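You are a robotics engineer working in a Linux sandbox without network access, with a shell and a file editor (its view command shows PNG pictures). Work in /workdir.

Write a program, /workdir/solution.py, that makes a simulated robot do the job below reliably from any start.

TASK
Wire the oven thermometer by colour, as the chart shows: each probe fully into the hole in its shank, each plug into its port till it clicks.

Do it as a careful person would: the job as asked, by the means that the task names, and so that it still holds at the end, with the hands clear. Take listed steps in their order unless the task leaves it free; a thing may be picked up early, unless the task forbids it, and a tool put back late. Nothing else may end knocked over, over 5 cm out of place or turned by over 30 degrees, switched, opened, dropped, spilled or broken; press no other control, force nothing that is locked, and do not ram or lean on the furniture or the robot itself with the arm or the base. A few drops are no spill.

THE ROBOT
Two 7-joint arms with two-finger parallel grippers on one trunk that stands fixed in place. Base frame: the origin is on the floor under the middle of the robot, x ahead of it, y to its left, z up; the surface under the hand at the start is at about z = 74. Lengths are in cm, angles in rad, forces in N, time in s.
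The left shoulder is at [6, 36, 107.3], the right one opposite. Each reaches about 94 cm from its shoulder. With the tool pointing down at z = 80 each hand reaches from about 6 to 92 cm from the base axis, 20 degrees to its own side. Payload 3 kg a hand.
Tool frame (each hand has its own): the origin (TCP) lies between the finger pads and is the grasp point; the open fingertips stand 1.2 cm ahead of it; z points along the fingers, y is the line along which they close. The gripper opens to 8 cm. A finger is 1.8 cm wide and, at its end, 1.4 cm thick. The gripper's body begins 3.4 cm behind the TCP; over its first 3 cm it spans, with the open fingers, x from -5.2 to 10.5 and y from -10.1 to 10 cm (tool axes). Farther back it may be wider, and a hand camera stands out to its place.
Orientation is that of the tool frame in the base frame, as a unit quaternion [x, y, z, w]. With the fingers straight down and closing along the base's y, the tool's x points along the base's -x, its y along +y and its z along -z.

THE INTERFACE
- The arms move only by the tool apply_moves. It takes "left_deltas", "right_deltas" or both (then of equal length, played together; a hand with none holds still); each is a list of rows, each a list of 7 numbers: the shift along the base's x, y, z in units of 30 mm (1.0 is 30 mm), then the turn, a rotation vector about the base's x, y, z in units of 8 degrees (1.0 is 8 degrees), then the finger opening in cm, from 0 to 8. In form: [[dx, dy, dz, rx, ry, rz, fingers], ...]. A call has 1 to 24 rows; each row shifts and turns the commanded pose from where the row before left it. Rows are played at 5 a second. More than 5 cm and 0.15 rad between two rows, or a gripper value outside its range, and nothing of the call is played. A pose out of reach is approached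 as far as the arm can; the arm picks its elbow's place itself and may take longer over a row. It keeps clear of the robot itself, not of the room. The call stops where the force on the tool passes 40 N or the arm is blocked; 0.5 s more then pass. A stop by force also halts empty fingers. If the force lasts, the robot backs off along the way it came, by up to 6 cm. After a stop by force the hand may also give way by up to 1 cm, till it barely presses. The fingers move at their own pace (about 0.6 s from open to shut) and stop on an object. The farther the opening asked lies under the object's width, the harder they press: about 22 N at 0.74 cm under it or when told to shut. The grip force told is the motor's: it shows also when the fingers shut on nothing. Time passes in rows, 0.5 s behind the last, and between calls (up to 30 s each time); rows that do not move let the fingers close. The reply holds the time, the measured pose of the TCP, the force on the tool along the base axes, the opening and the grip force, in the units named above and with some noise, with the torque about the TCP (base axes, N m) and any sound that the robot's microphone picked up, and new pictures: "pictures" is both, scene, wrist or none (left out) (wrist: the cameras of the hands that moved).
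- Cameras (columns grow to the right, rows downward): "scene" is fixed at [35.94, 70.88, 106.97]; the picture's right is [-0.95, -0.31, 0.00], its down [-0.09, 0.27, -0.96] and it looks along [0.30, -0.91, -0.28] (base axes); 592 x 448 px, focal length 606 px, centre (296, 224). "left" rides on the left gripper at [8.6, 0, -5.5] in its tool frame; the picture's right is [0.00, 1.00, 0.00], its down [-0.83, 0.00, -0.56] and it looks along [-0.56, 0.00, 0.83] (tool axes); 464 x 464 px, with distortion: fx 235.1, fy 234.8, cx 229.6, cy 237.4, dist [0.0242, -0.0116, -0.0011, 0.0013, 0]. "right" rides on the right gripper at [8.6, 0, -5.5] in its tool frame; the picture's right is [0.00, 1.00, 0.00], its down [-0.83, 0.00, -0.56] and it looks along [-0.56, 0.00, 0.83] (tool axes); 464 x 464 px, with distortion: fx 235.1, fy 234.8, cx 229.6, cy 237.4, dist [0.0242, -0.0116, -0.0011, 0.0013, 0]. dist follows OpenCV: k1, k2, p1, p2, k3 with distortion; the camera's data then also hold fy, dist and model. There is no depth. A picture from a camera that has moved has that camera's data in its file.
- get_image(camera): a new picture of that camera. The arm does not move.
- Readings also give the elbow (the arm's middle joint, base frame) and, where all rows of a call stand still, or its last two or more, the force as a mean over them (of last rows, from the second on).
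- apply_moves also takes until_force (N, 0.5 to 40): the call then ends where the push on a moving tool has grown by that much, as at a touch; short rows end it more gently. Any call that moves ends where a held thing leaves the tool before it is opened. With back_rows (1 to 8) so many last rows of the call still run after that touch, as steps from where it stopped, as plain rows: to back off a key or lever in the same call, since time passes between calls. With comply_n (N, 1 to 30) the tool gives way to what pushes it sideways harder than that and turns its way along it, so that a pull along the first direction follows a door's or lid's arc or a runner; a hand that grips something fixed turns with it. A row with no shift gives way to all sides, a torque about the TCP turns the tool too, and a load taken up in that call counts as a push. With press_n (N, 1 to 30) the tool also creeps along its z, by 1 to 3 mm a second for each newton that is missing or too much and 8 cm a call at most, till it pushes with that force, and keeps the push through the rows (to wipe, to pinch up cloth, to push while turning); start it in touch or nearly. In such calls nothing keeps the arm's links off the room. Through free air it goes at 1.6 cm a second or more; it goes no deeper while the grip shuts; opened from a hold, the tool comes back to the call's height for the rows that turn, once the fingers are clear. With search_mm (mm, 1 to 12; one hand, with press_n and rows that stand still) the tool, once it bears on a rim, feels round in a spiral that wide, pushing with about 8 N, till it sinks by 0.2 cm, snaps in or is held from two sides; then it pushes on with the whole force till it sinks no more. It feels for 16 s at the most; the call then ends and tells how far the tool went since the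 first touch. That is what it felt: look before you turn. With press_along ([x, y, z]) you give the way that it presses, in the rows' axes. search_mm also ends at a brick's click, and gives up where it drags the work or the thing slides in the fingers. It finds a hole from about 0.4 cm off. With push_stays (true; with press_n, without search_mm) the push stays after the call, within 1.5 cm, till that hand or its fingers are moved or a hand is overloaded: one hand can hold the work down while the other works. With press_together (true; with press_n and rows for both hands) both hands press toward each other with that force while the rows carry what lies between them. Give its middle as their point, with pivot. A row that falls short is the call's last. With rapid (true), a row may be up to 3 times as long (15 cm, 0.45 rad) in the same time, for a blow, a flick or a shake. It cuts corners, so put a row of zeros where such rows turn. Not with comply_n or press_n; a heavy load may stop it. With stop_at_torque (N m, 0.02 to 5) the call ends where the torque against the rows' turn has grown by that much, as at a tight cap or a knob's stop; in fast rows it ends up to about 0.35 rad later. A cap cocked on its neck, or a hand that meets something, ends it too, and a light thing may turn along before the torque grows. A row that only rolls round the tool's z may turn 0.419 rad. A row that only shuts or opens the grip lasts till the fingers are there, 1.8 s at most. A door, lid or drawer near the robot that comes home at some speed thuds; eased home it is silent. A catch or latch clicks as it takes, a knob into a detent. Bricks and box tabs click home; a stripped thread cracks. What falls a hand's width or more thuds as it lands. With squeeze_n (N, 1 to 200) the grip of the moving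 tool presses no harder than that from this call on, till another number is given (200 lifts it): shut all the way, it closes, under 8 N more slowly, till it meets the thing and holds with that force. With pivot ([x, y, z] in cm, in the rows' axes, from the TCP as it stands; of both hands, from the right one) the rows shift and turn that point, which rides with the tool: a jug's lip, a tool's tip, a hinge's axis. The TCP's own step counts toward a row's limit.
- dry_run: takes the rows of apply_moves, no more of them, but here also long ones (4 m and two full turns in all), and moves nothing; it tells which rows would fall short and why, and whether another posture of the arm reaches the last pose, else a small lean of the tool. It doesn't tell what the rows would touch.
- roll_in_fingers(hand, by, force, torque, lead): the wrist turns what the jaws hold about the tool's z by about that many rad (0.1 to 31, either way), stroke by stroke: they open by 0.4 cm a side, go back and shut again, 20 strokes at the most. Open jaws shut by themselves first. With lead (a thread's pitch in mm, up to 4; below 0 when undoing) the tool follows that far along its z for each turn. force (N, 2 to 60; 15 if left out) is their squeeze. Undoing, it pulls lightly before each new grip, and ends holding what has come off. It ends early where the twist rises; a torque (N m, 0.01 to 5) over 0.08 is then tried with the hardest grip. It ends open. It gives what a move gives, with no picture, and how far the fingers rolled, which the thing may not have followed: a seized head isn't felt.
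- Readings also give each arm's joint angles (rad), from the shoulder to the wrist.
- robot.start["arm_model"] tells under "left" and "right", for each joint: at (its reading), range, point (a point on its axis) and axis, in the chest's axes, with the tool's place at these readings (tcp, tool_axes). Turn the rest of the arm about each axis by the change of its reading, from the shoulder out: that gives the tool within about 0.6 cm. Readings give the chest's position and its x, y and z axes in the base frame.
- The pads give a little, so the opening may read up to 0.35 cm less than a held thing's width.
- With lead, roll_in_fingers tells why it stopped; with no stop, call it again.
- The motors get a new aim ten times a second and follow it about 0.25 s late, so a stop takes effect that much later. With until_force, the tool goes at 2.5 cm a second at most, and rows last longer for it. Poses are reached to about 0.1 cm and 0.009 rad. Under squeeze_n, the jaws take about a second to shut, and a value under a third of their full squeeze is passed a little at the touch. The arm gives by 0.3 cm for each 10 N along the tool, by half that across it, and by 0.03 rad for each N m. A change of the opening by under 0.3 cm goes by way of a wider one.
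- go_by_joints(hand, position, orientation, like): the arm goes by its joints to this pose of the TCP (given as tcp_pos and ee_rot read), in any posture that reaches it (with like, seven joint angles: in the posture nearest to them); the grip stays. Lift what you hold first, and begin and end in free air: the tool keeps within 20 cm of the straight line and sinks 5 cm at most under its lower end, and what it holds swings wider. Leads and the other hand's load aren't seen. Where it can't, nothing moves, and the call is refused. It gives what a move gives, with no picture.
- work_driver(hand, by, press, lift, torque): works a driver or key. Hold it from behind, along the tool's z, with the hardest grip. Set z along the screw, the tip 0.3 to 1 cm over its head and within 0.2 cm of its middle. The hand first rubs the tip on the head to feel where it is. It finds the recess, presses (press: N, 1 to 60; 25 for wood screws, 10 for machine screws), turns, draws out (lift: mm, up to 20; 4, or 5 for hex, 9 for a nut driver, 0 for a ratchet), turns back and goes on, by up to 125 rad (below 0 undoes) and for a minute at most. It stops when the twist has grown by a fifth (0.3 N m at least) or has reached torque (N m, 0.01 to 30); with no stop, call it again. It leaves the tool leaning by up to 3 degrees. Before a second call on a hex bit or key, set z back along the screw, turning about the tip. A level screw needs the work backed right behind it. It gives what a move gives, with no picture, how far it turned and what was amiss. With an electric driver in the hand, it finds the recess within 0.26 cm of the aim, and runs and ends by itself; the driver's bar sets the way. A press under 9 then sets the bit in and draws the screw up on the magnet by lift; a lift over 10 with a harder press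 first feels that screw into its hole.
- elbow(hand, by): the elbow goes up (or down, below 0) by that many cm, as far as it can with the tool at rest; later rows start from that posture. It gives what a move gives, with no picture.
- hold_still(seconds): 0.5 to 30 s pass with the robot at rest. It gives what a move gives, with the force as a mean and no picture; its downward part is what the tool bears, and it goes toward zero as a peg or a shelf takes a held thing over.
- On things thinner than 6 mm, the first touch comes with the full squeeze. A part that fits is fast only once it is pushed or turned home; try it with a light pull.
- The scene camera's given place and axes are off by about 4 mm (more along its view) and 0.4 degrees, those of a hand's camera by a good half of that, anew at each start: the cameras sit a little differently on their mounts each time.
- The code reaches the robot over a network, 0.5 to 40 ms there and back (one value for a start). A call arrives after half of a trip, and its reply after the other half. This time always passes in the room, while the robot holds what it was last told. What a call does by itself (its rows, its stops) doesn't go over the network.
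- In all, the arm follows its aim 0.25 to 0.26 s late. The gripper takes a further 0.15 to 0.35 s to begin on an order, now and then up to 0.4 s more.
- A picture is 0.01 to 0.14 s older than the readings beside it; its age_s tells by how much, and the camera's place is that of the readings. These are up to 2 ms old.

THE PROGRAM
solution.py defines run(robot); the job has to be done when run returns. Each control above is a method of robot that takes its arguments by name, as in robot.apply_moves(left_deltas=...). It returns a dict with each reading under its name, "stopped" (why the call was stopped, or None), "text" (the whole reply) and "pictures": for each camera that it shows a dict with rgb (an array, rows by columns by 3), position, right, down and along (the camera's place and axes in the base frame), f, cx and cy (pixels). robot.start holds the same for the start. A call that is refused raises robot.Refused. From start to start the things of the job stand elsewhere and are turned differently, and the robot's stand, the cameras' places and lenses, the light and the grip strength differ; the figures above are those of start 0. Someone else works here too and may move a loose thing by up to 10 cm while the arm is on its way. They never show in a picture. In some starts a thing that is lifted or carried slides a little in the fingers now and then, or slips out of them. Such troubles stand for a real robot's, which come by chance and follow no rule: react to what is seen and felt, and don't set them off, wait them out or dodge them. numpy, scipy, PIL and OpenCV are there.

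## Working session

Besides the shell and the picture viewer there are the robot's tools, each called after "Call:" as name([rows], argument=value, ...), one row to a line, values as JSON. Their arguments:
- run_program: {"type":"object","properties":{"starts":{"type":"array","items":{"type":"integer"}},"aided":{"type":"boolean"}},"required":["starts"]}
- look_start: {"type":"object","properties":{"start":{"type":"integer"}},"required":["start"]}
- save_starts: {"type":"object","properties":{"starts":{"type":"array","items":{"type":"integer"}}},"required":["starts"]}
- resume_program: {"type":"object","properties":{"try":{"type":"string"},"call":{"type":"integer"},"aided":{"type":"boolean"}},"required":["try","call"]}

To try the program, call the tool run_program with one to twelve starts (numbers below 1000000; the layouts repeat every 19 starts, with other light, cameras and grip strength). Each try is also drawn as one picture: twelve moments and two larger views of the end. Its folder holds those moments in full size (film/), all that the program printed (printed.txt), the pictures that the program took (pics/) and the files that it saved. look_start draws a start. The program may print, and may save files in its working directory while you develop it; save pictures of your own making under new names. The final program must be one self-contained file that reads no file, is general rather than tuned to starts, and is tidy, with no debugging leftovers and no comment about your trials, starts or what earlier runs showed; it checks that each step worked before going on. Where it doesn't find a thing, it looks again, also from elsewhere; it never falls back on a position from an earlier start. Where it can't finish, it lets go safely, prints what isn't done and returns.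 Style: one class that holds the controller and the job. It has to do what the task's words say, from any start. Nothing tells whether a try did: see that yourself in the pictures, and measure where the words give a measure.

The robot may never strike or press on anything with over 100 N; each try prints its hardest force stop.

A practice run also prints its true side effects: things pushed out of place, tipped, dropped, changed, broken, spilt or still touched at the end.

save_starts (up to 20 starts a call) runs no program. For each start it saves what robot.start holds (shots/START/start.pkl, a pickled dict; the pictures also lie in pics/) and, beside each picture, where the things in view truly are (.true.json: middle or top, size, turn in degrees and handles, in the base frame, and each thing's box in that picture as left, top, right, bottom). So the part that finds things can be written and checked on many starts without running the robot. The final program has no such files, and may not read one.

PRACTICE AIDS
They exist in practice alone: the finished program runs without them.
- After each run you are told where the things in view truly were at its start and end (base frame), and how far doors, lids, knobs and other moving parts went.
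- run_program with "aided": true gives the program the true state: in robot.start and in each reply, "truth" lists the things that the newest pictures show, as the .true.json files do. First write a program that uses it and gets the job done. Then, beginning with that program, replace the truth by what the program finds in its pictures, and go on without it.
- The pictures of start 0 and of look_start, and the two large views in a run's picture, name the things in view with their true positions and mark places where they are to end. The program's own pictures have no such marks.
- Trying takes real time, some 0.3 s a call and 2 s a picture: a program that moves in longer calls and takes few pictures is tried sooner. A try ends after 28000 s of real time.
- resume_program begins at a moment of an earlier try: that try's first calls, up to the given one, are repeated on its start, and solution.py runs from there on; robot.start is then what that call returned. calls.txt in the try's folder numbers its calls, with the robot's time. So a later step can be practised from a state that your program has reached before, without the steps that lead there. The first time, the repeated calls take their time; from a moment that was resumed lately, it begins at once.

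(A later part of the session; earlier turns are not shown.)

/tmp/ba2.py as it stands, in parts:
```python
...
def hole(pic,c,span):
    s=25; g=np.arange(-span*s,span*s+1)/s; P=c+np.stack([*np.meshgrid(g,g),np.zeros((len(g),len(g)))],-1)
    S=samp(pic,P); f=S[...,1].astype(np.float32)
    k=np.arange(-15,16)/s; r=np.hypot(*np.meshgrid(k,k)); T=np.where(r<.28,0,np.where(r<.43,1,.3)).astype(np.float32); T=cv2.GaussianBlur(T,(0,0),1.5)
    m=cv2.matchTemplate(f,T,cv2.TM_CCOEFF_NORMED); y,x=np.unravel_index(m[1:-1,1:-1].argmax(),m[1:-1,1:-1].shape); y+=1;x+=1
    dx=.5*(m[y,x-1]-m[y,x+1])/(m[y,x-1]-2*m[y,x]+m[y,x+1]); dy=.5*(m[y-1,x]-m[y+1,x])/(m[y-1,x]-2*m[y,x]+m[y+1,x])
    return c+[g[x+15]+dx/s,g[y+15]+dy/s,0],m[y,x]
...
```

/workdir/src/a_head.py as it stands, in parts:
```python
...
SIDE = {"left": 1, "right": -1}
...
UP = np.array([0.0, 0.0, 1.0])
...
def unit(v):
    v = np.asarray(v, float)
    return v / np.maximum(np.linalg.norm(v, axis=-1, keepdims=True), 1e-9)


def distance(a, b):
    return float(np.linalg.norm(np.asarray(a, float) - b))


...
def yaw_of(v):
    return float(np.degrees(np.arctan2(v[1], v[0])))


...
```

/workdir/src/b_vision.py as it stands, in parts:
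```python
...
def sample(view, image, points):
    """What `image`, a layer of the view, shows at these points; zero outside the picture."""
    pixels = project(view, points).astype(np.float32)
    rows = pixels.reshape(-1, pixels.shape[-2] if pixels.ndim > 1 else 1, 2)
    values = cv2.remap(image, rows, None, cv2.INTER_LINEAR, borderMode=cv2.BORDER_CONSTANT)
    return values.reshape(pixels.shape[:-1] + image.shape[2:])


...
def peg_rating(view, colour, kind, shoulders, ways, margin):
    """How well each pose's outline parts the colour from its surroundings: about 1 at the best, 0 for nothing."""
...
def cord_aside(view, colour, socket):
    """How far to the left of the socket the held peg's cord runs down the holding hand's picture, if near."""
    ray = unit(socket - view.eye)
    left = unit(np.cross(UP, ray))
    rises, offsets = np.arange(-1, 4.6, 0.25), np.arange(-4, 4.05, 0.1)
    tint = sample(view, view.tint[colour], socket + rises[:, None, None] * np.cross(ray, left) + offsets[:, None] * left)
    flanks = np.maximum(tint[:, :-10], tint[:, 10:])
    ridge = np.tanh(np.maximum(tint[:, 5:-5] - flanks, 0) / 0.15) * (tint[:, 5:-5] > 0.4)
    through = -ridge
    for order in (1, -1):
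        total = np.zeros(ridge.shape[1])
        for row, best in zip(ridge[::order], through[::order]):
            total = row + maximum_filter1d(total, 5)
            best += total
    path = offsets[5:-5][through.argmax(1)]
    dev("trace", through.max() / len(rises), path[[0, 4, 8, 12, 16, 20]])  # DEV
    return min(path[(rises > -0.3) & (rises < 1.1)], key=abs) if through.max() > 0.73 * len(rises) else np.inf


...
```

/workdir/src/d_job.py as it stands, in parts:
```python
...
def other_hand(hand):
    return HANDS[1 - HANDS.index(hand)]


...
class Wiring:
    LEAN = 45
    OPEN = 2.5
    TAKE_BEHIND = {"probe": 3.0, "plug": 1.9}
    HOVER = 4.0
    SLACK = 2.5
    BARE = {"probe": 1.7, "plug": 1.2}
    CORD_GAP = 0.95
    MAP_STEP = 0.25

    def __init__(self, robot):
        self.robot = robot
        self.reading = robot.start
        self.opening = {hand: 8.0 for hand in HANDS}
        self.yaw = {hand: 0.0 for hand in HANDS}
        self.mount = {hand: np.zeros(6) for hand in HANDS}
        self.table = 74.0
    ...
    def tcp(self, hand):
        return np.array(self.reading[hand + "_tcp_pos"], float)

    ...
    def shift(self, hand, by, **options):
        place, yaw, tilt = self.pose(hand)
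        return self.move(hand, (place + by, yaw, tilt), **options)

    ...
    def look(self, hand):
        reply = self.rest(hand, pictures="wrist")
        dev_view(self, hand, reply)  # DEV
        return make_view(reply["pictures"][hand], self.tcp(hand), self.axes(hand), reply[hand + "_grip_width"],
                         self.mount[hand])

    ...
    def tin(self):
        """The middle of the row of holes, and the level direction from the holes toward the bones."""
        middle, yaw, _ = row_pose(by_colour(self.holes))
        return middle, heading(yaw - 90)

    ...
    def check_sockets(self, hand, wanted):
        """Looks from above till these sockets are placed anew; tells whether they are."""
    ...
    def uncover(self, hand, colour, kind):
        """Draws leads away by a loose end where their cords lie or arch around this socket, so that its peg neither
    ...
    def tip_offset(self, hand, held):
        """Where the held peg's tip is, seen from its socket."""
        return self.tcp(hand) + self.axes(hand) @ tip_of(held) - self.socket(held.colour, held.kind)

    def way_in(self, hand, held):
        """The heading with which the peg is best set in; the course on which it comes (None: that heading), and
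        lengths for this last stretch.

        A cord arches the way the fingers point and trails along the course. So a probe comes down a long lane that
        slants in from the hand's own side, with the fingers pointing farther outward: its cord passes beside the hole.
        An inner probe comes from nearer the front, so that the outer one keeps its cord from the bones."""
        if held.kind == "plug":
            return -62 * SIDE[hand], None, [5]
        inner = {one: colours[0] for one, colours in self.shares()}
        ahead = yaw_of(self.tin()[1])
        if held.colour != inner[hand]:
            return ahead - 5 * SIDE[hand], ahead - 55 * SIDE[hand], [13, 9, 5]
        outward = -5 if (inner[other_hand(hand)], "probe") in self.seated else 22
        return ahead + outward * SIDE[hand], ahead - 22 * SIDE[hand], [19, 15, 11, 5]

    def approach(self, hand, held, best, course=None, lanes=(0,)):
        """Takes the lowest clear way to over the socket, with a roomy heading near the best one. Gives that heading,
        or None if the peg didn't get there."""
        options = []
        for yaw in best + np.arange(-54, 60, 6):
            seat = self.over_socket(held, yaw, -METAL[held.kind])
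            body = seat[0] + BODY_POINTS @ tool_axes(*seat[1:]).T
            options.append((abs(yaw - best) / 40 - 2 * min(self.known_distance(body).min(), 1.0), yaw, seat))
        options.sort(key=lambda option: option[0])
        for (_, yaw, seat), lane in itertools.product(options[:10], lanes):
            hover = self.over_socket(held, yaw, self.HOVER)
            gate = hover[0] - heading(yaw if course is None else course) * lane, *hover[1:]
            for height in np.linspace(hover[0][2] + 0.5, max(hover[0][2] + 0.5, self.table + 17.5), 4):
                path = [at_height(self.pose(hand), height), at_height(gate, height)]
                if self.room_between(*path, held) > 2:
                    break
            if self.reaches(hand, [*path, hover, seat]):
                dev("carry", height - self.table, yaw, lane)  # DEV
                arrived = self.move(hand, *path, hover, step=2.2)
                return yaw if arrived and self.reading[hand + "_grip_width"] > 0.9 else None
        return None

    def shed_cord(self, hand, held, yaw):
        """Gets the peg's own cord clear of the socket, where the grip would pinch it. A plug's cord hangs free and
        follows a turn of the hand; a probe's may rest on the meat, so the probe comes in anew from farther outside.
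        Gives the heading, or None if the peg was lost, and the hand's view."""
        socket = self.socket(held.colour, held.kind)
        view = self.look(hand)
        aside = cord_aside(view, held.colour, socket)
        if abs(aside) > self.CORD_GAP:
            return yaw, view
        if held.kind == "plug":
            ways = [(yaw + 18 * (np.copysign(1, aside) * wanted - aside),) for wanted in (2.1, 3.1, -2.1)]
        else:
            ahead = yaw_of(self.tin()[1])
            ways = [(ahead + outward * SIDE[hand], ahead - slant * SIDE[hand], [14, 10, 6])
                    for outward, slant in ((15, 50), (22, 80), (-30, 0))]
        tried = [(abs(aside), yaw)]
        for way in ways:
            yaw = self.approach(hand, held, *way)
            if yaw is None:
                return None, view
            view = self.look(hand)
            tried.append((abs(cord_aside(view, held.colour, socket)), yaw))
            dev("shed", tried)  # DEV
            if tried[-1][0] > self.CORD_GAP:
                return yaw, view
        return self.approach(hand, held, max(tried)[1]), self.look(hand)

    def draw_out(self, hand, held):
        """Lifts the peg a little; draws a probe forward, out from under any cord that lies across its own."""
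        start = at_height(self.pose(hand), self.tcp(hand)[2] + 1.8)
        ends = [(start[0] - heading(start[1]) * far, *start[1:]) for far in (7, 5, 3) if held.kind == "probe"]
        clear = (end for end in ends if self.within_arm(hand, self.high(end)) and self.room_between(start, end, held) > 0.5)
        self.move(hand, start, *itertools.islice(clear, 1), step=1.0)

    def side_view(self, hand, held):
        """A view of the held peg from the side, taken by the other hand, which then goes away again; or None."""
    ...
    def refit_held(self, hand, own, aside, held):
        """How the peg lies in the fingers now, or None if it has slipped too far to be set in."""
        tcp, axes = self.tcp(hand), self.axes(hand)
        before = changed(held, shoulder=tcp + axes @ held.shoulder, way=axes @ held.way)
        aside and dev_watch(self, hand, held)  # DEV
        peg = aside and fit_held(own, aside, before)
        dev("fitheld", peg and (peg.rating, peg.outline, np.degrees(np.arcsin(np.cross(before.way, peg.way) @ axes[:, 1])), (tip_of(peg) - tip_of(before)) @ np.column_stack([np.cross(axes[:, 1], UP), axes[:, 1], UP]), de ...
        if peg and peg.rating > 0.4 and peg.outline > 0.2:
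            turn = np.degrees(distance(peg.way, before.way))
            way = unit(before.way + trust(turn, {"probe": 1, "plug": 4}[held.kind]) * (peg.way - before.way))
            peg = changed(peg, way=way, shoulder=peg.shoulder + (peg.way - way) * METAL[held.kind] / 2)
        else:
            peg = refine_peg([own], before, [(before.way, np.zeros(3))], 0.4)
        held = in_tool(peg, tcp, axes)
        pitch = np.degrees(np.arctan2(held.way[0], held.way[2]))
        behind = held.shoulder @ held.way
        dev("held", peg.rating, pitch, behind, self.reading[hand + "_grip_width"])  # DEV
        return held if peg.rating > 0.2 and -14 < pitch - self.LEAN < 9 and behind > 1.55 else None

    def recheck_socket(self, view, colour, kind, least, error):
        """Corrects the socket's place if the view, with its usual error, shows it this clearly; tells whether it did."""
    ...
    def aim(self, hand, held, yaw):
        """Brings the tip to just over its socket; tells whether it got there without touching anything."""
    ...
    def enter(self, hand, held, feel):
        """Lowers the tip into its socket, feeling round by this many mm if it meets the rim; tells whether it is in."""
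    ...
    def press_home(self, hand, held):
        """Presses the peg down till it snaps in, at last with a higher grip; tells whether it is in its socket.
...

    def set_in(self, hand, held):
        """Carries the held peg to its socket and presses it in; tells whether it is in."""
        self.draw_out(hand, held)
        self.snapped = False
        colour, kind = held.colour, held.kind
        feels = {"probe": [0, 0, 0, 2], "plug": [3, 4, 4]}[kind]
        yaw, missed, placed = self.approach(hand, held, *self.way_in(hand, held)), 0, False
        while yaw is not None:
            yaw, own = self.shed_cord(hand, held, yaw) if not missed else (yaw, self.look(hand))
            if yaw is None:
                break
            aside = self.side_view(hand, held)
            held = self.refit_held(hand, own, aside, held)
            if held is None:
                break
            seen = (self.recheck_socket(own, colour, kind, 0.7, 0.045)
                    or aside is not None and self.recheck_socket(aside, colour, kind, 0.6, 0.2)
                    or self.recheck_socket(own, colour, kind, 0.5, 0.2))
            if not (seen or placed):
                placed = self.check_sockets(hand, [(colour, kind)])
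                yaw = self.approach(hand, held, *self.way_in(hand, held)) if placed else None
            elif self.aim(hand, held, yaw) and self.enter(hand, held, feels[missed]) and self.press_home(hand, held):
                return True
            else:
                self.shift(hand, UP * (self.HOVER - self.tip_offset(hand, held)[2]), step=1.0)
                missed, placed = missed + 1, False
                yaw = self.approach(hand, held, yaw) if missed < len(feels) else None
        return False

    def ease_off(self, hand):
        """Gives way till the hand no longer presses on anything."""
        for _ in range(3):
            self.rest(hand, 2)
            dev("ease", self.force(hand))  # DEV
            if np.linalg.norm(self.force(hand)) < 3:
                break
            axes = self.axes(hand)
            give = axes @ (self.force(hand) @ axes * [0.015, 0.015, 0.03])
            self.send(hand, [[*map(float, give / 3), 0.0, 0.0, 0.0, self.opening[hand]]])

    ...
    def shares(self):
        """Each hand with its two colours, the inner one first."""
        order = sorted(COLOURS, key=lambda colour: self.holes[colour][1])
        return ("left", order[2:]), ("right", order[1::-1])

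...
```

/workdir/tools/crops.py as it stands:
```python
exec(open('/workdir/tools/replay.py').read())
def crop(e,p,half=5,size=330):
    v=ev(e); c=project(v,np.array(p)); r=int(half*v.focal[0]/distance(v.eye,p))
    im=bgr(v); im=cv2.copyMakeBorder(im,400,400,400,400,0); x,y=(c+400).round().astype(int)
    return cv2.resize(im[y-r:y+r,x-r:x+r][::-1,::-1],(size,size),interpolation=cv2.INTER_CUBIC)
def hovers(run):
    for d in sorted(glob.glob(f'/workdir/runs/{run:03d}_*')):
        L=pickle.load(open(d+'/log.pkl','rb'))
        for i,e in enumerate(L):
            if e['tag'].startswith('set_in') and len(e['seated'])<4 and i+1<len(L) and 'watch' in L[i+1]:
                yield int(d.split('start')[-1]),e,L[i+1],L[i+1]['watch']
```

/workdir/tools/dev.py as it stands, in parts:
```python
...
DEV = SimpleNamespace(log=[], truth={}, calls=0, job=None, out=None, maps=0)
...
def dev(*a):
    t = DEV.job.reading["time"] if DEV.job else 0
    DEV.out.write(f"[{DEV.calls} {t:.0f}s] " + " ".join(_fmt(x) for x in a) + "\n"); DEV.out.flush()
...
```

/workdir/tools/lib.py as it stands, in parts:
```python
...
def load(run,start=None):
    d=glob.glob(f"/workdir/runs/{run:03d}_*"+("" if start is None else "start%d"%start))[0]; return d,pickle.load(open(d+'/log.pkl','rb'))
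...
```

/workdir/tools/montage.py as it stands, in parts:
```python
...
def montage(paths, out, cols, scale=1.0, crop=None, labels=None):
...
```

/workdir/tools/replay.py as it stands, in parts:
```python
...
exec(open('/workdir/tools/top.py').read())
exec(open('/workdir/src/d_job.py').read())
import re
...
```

View /workdir/view/a.png

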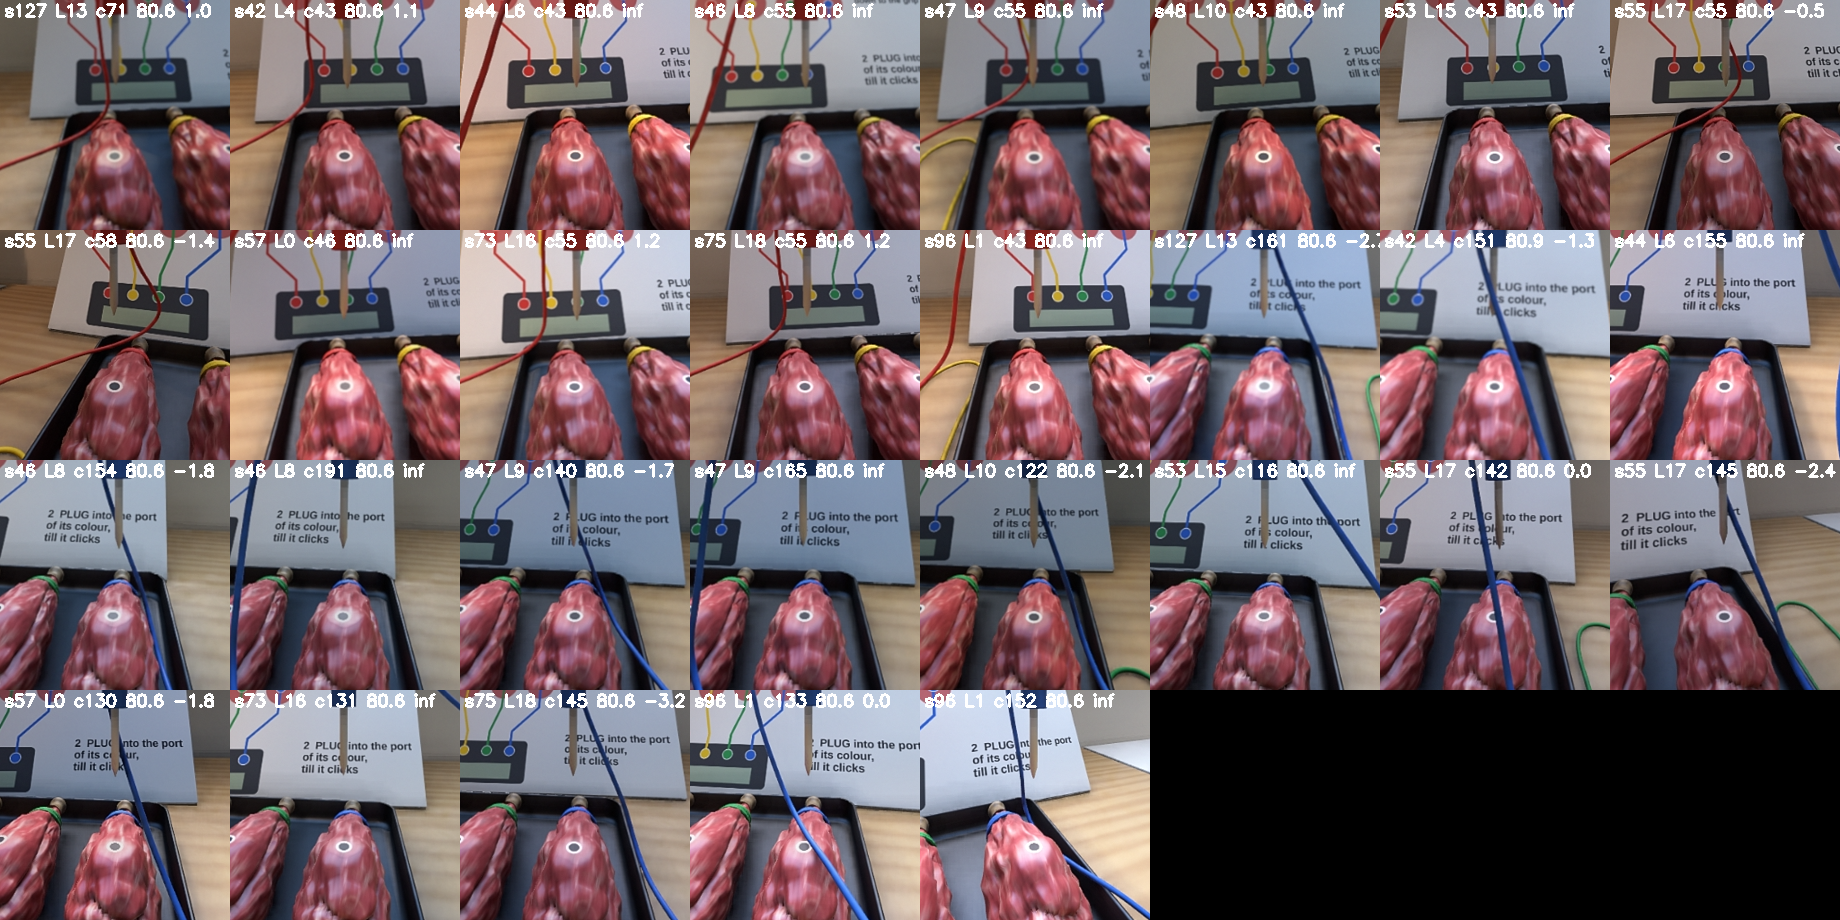

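```bash
cd /workdir && python3 tools/brief.py 28 46 100 | cut -c1-420 | sed -n 5,6p; python3 tools/brief.py 28 47 100 | cut -c1-420 | sed -n 5,6p; python3 tools/brief.py 28 96 100 | cut -c1-620 | sed -n 5,5p; cat > /tmp/w/t8.py <<'E'
exec(open('/workdir/tools/crops.py').read())
run=int(sys.argv[1])
for d in sorted(glob.glob(f'/workdir/runs/{run:03d}_*')):
    L=pickle.load(open(d+'/log.pkl','rb')); s=int(d.split('start')[1]); T={}; out=[]; done=set()
    for e in L:
        for t in e['truth'] or []:
            if 'centre' in t: T[t['name']]=t
        if e['tag'][:3] in('set','she'):
            for c in (('red','yellow') if e['cam']=='left' else ('blue','green')):
                if (c,'probe') not in e['seated']:
                    if c not in done:
                        done.add(c); p=e['lying'].get((c,'plug')); h=e['holes'][c]; q=np.array(T[c+' plug']['centre'])
                        out.append(f"{c[0]} b{yaw_of(q-h)*SIDE[e['cam']]:.0f} d{distance(q[:2],h[:2]):.0f} "+('known%.0f'%distance(p.shoulder,q) if p else 'UNKNOWN')+f" off{cord_aside(ev(e),c,h)*SIDE[e['cam']]:.1f}")
                    break
    print(s,' | '.join(out))
E
python3 /tmp/w/t8.py 28
```

```text
 depth 132:br 0.67 reloc1.13 L2 144:br 0.86 took1.18 C17/6/13 T-2. W29/102/6 fit0.65/0.14/1.70 p+0.3b3.11 306s] FAILED  False False
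 169:br 0.85 CROWD reloc1.23 L2 181:br 0.85 took1.26 C17/6/13 T- W29/102/6 fit0.58/0.19/1.35 p-0.2b3.11 sock0.76/0.08 aim0.06 met1.39 push(0.04,3.61,2N) e2 382s] 
 118:br 0.73 reloc1.14 L2 130:br 0.89 took1.14 C17/6/13 T-2. W29/102/6 fit0.60/0.18/2.41 p-0.1b3.00 283s] FAILED  False False
 155:br 0.85 took1.25 C17/6/13 T- W29/102/6 fit0.61/0.21/2.07 p+1.9b2.97 sock0.86/0.07 aim0.10 met1.43 push(0.15,3.57,0N) e1 334s] 
 111:br 0.73 reloc1.15 L2 123:br 0.86 took1.16 C17/4/13 T-0.5 C17/-16/14 T-1.4 <[136 239s] shed ((0.00 4.38) (0.60 -15.62))> C17/-23/14 T- <[139 244s] shed ((0.00 4.38) (0.60 -15.62) (inf -22.62))> W29/78/4 fit0.69/0.24/0.40 p+0.1b3.09 sock0.71/0.02 aim0.05 met0.23 C17/-23/0 W29/78/4 fit0.69/0.23/1.22 p+0.8b3.08 sock0.66/0.02 sock0.73/0.06 aim0.15 met1.34 push(0.00,3.66,1N) e1 285s] 
127 r b100 d24 known2 off1.0 | y b138 d25 known2 offinf | b b150 d26 known2 off2.7 | g b173 d26 known2 off-inf
42 r b109 d23 known1 off1.1 | y b140 d21 known0 offinf | b b145 d30 known1 off1.3 | g b160 d24 known2 off-inf
44 r b137 d32 known2 offinf | y b154 d28 known1 offinf | b b143 d19 known1 off-inf | g b151 d27 known1 off-inf
46 r b130 d31 known1 offinf | y b135 d27 known1 offinf | b b152 d24 known1 off1.8 | g b171 d21 known1 off-inf
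47 r b101 d20 known1 offinf | y b125 d23 known1 offinf | b b140 d22 known1 off1.7 | g b160 d20 known1 off-inf
48 r b140 d32 known1 offinf | y b157 d28 known2 offinf | b b149 d26 known2 off2.1 | g b153 d27 known2 off-inf
53 r b131 d31 known1 offinf | y b159 d27 known2 off3.1 | b b144 d32 known2 off-inf | g b152 d28 known2 off1.9
55 r b93 d20 known3 off-0.5 | y b140 d29 known1 offinf | b b152 d30 known1 off-0.0 | g b153 d20 known2 off-inf
57 r b146 d28 known1 offinf | y b151 d26 known1 offinf | b b152 d29 known2 off1.8 | g b140 d18 known1 off-inf
73 r b104 d24 known3 off1.2 | y b144 d29 known1 offinf | b b127 d22 known2 off-inf | g b166 d18 known5 off-inf
75 r b100 d23 known1 off1.2 | y b150 d28 known1 offinf | b b144 d24 known2 off3.2 | g b154 d23 known2 off-inf
96 r b121 d27 known1 offinf | y b118 d24 known1 offinf | b b133 d22 known1 off-0.0 | g b159 d26 known1 off-inf
```

```bash
cd /workdir && cat > /tmp/w/t9.py <<'E'
exec(open('/workdir/tools/crops.py').read())
ims=[];lab=[]
for s,c in ((46,154),(47,140),(42,151),(57,130)):
    d,L=load(28,s); i=[k for k,e in enumerate(L) if e['call']==c][0]; o,w=L[i],L[i+1]; p=w['watch']
    for e in (o,w):
        v=ev(e); ims.append(crop(e,p.shoulder,5,300)); lab.append(f"s{s} {peg_rating(v,'blue','probe',p.shoulder[None],p.way[None],0.2)[0]:.2f}")
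        e2=dict(e); e2['pic']=dict(e['pic']); e2['pic']['rgb']=np.repeat((v.tint['blue']*255).astype(np.uint8)[...,None],3,-1); ims.append(crop(e2,p.shoulder,5,300)); lab.append('')
        print(s,sample(v,v.rgb,np.array([p.shoulder-p.way*0.8,p.shoulder-p.way*.8+unit(np.cross(UP,p.shoulder-v.eye))*1.3])).round().tolist())
montage(ims,'/workdir/view/a.png',4,1.0,None,labels=lab)
E
python3 /tmp/w/t9.py; grep -h fitheld runs/0{17,24,27,28}_*/dev.txt | tr -d '(' | awk '{print $4,$5}' | sort -n | awk 'NR<=8' ; grep -h fitheld runs/0{17,24,27,28}_*/dev.txt | tr -d '(' | awk '$4!="None"{print $5,$4}' | sort -n | head -20 | tr '\n' '|'
```

```text
46 [[24.0, 48.0, 92.0], [165.0, 178.0, 193.0]]
46 [[22.0, 44.0, 90.0], [124.0, 93.0, 71.0]]
47 [[19.0, 38.0, 73.0], [133.0, 144.0, 166.0]]
47 [[22.0, 43.0, 89.0], [115.0, 86.0, 69.0]]
42 [[28.0, 51.0, 96.0], [166.0, 128.0, 142.0]]
42 [[16.0, 28.0, 57.0], [112.0, 82.0, 69.0]]
57 [[23.0, 41.0, 77.0], [137.0, 147.0, 167.0]]
57 [[33.0, 67.0, 136.0], [116.0, 85.0, 80.0]]
None 
None 
None 
None 
None 
None 
None 
None 
0.14 0.65|0.18 0.60|0.19 0.58|0.21 0.61|0.21 0.63|0.21 0.64|0.22 0.66|0.22 0.66|0.23 0.69|0.23 0.69|0.23 0.70|0.24 0.69|0.24 0.73|0.25 0.65|0.25 0.70|0.26 0.58|0.26 0.60|0.26 0.63|0.26 0.67|0.26 0.70|
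```

View /workdir/view/a.png

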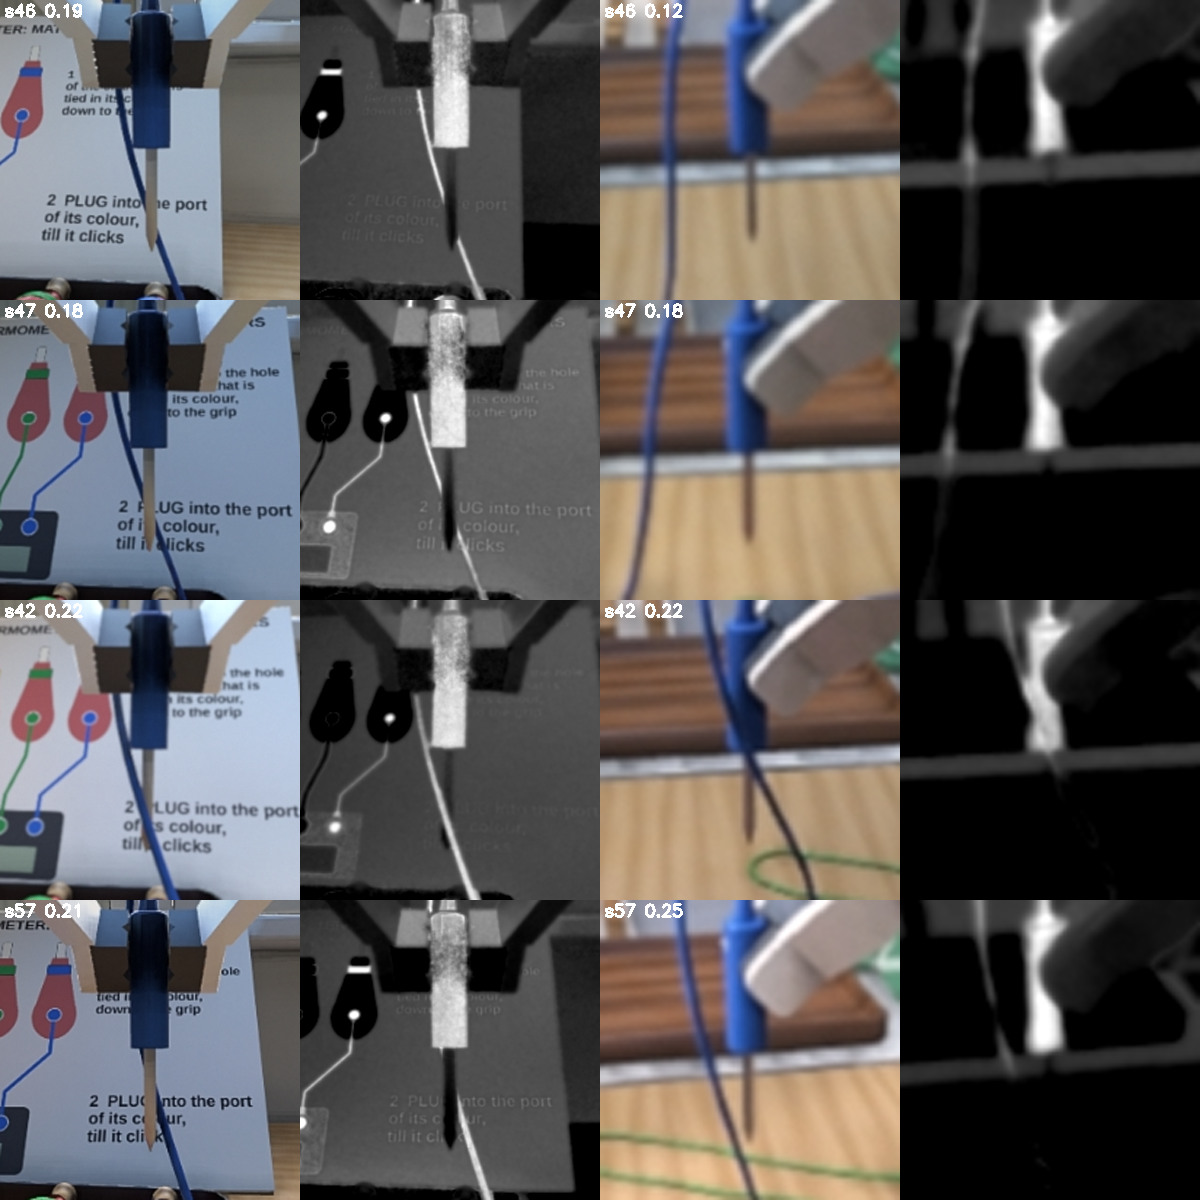

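```bash
cd /workdir && cat > /tmp/w/t10.py <<'E'
exec(open('/workdir/tools/crops.py').read())
out=[]
for run in (17,24,27,28):
    for d in sorted(glob.glob(f'/workdir/runs/{run:03d}_*')):
        L=pickle.load(open(d+'/log.pkl','rb')); s=int(d.split('start')[1]); final={}
        for e in L:
            for t in e['truth'] or []:
                if 'centre' in t: final[t['name']]=t
        for i,e in enumerate(L):
            if e['tag'][:3] in('set','she'):
                w=next((x['watch'] for x in L[i:] if 'watch' in x),None)
                if w is None: continue
                sock=(e['holes'] if w.kind=='probe' else e['ports'])[w.colour]
                v=ev(e)
                if distance(v.tcp[:2],sock[:2])>3: continue
                e['truth']=e['lying']=None
                out.append(SimpleNamespace(run=run,s=s,e=e,colour=w.colour,kind=w.kind,socket=sock,z=final[w.colour+' '+w.kind]['centre'][2],last=False))
for a,b in zip(out,out[1:]+out[:1]): a.last=(a.s,a.colour,a.kind)!=(b.s,b.colour,b.kind)
pickle.dump(out,open('/tmp/w/hov.pkl','wb')); print(len(out))
E
python3 /tmp/w/t10.py; cat > /tmp/w/t11.py <<'E'
exec(open('/workdir/tools/crops.py').read())
H=pickle.load(open('/tmp/w/hov.pkl','rb'))
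def tr(view, colour, socket):
    ray = unit(socket - view.eye)
    left = unit(np.cross(UP, ray))
    rises, offsets = np.arange(-1, 4.6, 0.25), np.arange(-4, 4.05, 0.1)
    tint = sample(view, view.tint[colour], socket + rises[:, None, None] * np.cross(ray, left) + offsets[:, None] * left)
    flanks = np.maximum(tint[:, :-10], tint[:, 10:])
    ridge = np.tanh(np.maximum(tint[:, 5:-5] - flanks, 0) / 0.15) * (tint[:, 5:-5] > 0.4)
    through = -ridge
    for order in (1, -1):
        total = np.zeros(ridge.shape[1])
        for row, best in zip(ridge[::order], through[::order]):
            total = row + maximum_filter1d(total, 5)
            best += total
    idx=through.argmax(1); path = offsets[5:-5][idx]; r=np.arange(len(rises))
    low=rises<1.1
    return through.max()/len(rises), ridge[r,idx][low].mean(), np.median(tint[r,idx+5][low]), min(path[(rises > -0.3) & (rises < 1.1)], key=abs), path[[0,8,16]]
ims=[];lab=[]
for h in H:
    a=tr(ev(h.e),h.colour,h.socket)
    if h.kind=='probe' and a[0]>0.66 and abs(a[3])<1.7 and (h.colour=='red' or h.last):
        ims.append(crop(h.e,h.socket+UP*2,5.5,190)); lab.append(f"{h.s} {h.z if h.last else '-'} {a[0]*100:.0f} {a[1]*100:.0f} {a[2]*100:.0f} {a[3]:.1f}")
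montage(ims,'/workdir/view/a.png',10,1.0,None,labels=lab); print(len(ims))
E
python3 /tmp/w/t11.py
```

```text
482
52
```

View /workdir/view/a.png

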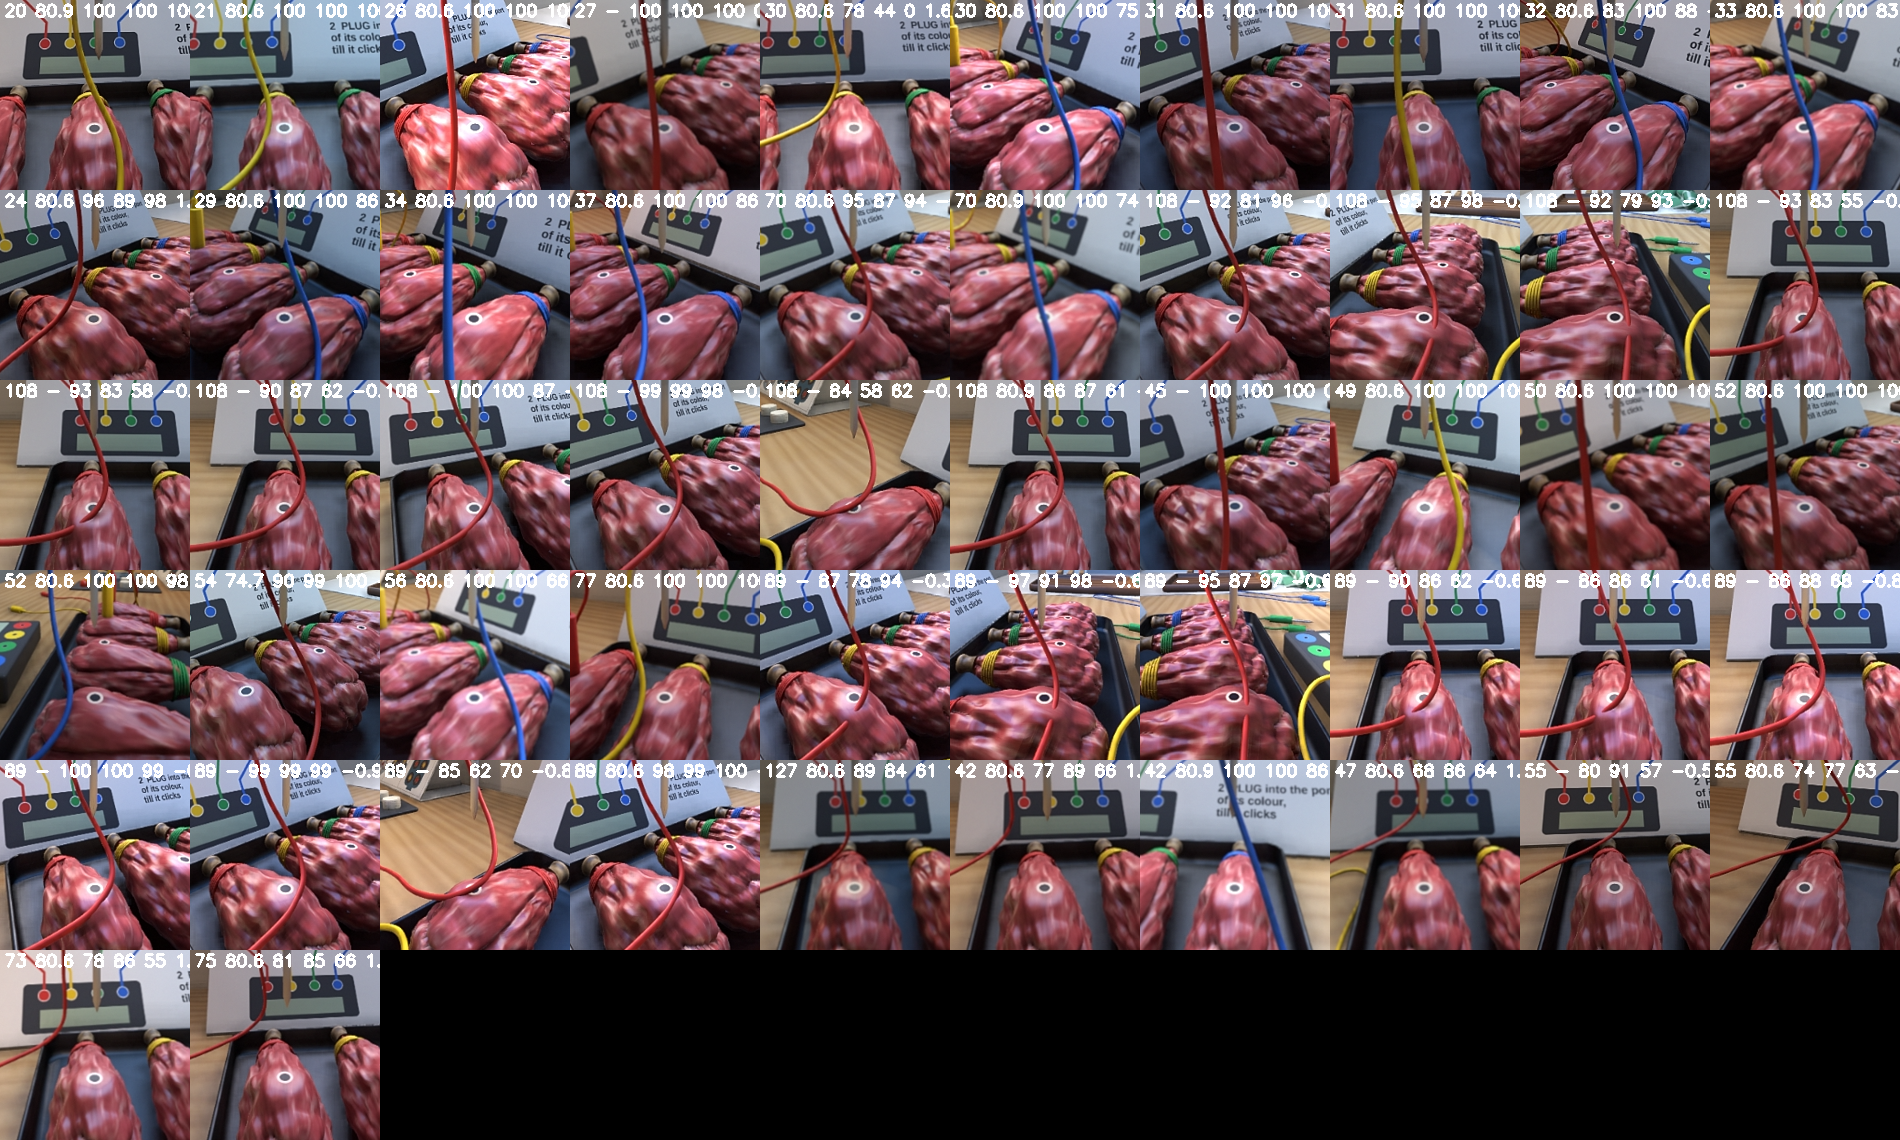

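```bash
cd /workdir && python3 - <<'E'
p='src/b_vision.py'; s=open(p).read()
s=s.replace('(tint[:, 5:-5] > 0.4)','(tint[:, 5:-5] > (0.72 if colour == "red" else 0.4))')
s=s.replace('through.max() > 0.73 * len(rises)','through.max() > 0.7 * len(rises)')
open(p,'w').write(s)
p='src/d_job.py'; s=open(p).read()
a=s.index('    def way_in('); b=s.index('    def approach(')
s=s[:a]+'''    def is_outer_probe(self, peg):
        return peg.kind == "probe" and any(peg.colour == colours[1] for _, colours in self.shares())

    def way_in(self, hand, held):
        """The heading with which the peg is best set in; the course on which it comes (None: that heading), and
        lengths for this last stretch.

        A cord arches the way the fingers point and trails along the course, or toward its plug. So a probe comes down
        a long lane that slants in from the hand's own side, with the fingers pointing farther outward: its cord passes
        beside the hole. An inner probe comes from nearer the front, so that the outer one keeps its cord from the
        bones; where the other inner one stands, there is no room to turn the fingers outward."""
        side, ahead = SIDE[hand], yaw_of(self.tin()[1])
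        if held.kind == "plug":
            return -62 * side, None, [5]
        if self.is_outer_probe(held):
            plug = self.lying.get((held.colour, "plug"))
            bearing = abs(yaw_of(plug.shoulder - self.holes[held.colour])) if plug else 135
            return ahead + np.clip(bearing - 122, -5, 22) * side, ahead - 55 * side, [13, 9, 5]
        cramped = (dict(self.shares())[other_hand(hand)][0], "probe") in self.seated
        return ahead + (-5 if cramped else 22) * side, ahead - 22 * side, [19, 15, 11, 5]

'''+s[b:]
a=s.index('    def shed_cord('); b=s.index('    def draw_out(')
s=s[:a]+'''    def shed_cord(self, hand, held, yaw, view):
        """Gets the peg's own cord clear of the socket, where the grip would pinch it: by turning the hand, and with an
        outer probe by coming in anew. Gives the heading, or None if the peg was lost, and the hand's newest view."""
        socket = self.socket(held.colour, held.kind)
        aside = cord_aside(view, held.colour, socket)
        if self.is_outer_probe(held):
            side, ahead = SIDE[hand], yaw_of(self.tin()[1])
            gap, ways = 1.45, [(yaw + turn * side, ahead - slant * side, [14, 10, 6]) for turn, slant in ((18, 60), (32, 85))]
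        else:
            side = 1 if aside > 0 else -1
            gap, ways = 0.95, [(yaw + 18 * (side * wanted - aside),) for wanted in (2.1, 3.1, -2.1)]
        tried = [(abs(aside), yaw)]
        for way in ways:
            if tried[-1][0] < gap:
                yaw = self.approach(hand, held, *way)
                if yaw is None:
                    return None, view
                view = self.look(hand)
                tried.append((abs(cord_aside(view, held.colour, socket)), yaw))
                dev("shed", tried)  # DEV
        return (yaw, view) if max(tried) == tried[-1] else (self.approach(hand, held, max(tried)[1]), self.look(hand))

'''+s[b:]
s=s.replace("    CORD_GAP = 0.95\n","")
s=s.replace('peg.rating > 0.4 and peg.outline > 0.2','peg.rating > 0.4 and peg.outline > 0.08').replace('return held if peg.rating > 0.2 and','return held if peg.rating > 0.08 and')
a=s.index('    def set_in('); b=s.index('    def ease_off(')
s=s[:a]+'''    def set_in(self, hand, held):
        """Carries the held peg to its socket and presses it in; tells whether it is in."""
        self.draw_out(hand, held)
        self.snapped = False
        colour, kind = held.colour, held.kind
        feels = {"probe": [0, 0, 0, 2], "plug": [3, 4, 4]}[kind]
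        way, placed = self.way_in(hand, held), False
        while feels:
            yaw = self.approach(hand, held, *way)
            if yaw is None:
                break
            own, aside = self.look(hand), self.side_view(hand, held)
            held = self.refit_held(hand, own, aside, held)
            yaw, own = self.shed_cord(hand, held, yaw, own) if held else (None, own)
            if yaw is None:
                break
            seen = (self.recheck_socket(own, colour, kind, 0.7, 0.045)
                    or aside is not None and self.recheck_socket(aside, colour, kind, 0.6, 0.2)
                    or self.recheck_socket(own, colour, kind, 0.5, 0.2))
            if not (seen or placed):
                way, placed = self.way_in(hand, held), True
                if not self.check_sockets(hand, [(colour, kind)]):
                    break
            elif self.aim(hand, held, yaw) and self.enter(hand, held, feels[0]) and self.press_home(hand, held):
                return True
            else:
                self.shift(hand, UP * (self.HOVER - self.tip_offset(hand, held)[2]), step=1.0)
                way, placed, feels = way[:1], False, feels[1:]
        return False

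'''+s[b:]
open(p,'w').write(s)
E
cat > /tmp/w/t12.py <<'E'
exec(open('/workdir/tools/crops.py').read())
H=pickle.load(open('/tmp/w/hov.pkl','rb'))
print([(h.s,h.e['call'],h.kind[1],round(float(a),1)) for h in H if h.colour=='red' and abs(a:=cord_aside(ev(h.e),h.colour,h.socket))<1.6])
print([(h.s,h.colour[0]+h.kind[1],h.z,round(float(a),1)) for h in H if h.last and h.colour!='red' and abs(a:=cord_aside(ev(h.e),h.colour,h.socket))<1.45])
print([(h.s,h.colour[0]+h.kind[1],h.z,round(float(cord_aside(ev(h.e),h.colour,h.socket)),1)) for h in H if h.last and h.z>(80.75 if h.kind=='probe' else 78.45)])
E
python3 /tmp/w/t12.py; tools/build.sh dev
```

```text
[(26, 63, 'r', 1.1), (27, 53, 'r', 0.4), (31, 42, 'r', 1.2), (24, 55, 'r', 1.3), (41, 254, 'l', 0.6), (70, 71, 'r', -0.6), (108, 71, 'r', -0.4), (108, 74, 'r', -0.6), (108, 77, 'r', -0.5), (108, 80, 'r', 0.0), (108, 83, 'r', 0.0), (108, 96, 'r', -0.3), (108, 99, 'r', -0.5), (108, 102, 'r', -0.7), (108, 105, 'r', -0.3), (108, 108, 'r', -0.2), (45, 55, 'r', 0.4), (49, 322, 'l', 0.9), (50, 43, 'r', 1.3), (52, 43, 'r', 1.5), (54, 68, 'r', -1.4), (60, 266, 'l', 0.7), (60, 272, 'l', 1.3), (89, 81, 'r', -0.3), (89, 84, 'r', -0.6), (89, 87, 'r', -0.6), (89, 90, 'r', -0.1), (89, 93, 'r', 0.0), (89, 106, 'r', -0.4), (89, 109, 'r', -0.6), (89, 112, 'r', -0.9), (89, 115, 'r', -0.1), (89, 118, 'r', -0.8)]
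[(20, 'yr', 80.9, -0.5), (21, 'yr', 80.6, 0.8), (22, 'bl', 78.3, 0.0), (30, 'br', 80.6, -0.9), (31, 'yr', 80.6, 1.0), (32, 'br', 80.6, -0.5), (33, 'br', 80.6, 0.0), (29, 'br', 80.6, -1.1), (34, 'br', 80.6, 1.3), (37, 'br', 80.6, 1.1), (41, 'bl', 78.3, -0.6), (70, 'br', 80.9, 0.0), (52, 'br', 80.6, 1.4), (77, 'yr', 80.6, 1.2), (42, 'br', 80.9, -1.3)]
[(20, 'yr', 80.9, -0.5), (32, 'rr', 80.9, inf), (39, 'yl', 78.6, inf), (41, 'rl', 78.6, 0.6), (70, 'br', 80.9, 0.0), (108, 'rr', 80.9, -0.2), (50, 'gl', 78.5, inf), (58, 'gr', 80.9, inf), (77, 'gr', 80.9, inf), (42, 'br', 80.9, -1.3)]
1629 solution.py
```

```bash
cd /workdir
rm -rf /tmp/w/src_029; cp -r src /tmp/w/src_029; cat > tools/odd.sh <<'E'
#!/bin/bash
# odd.sh RUN: unusual events per start
cd /workdir; for d in runs/$(printf %03d $1)_*; do echo "== ${d#*start} met $(grep -c ' met ' $d/dev.txt) reloc $(grep -c relocate $d/dev.txt)"; grep -h "shed (\|no watcher\|uncover.*((\|spread\|STOP\|stopped\|HEARD\|MOVED\|failed\|CAUGHT\|mistaken\|no plan\|regripped\|RESULT.*False\|Error\|review ((" $d/dev.txt | cut -c1-100; done
E
chmod +x tools/odd.sh
```

```text
(no output)
```

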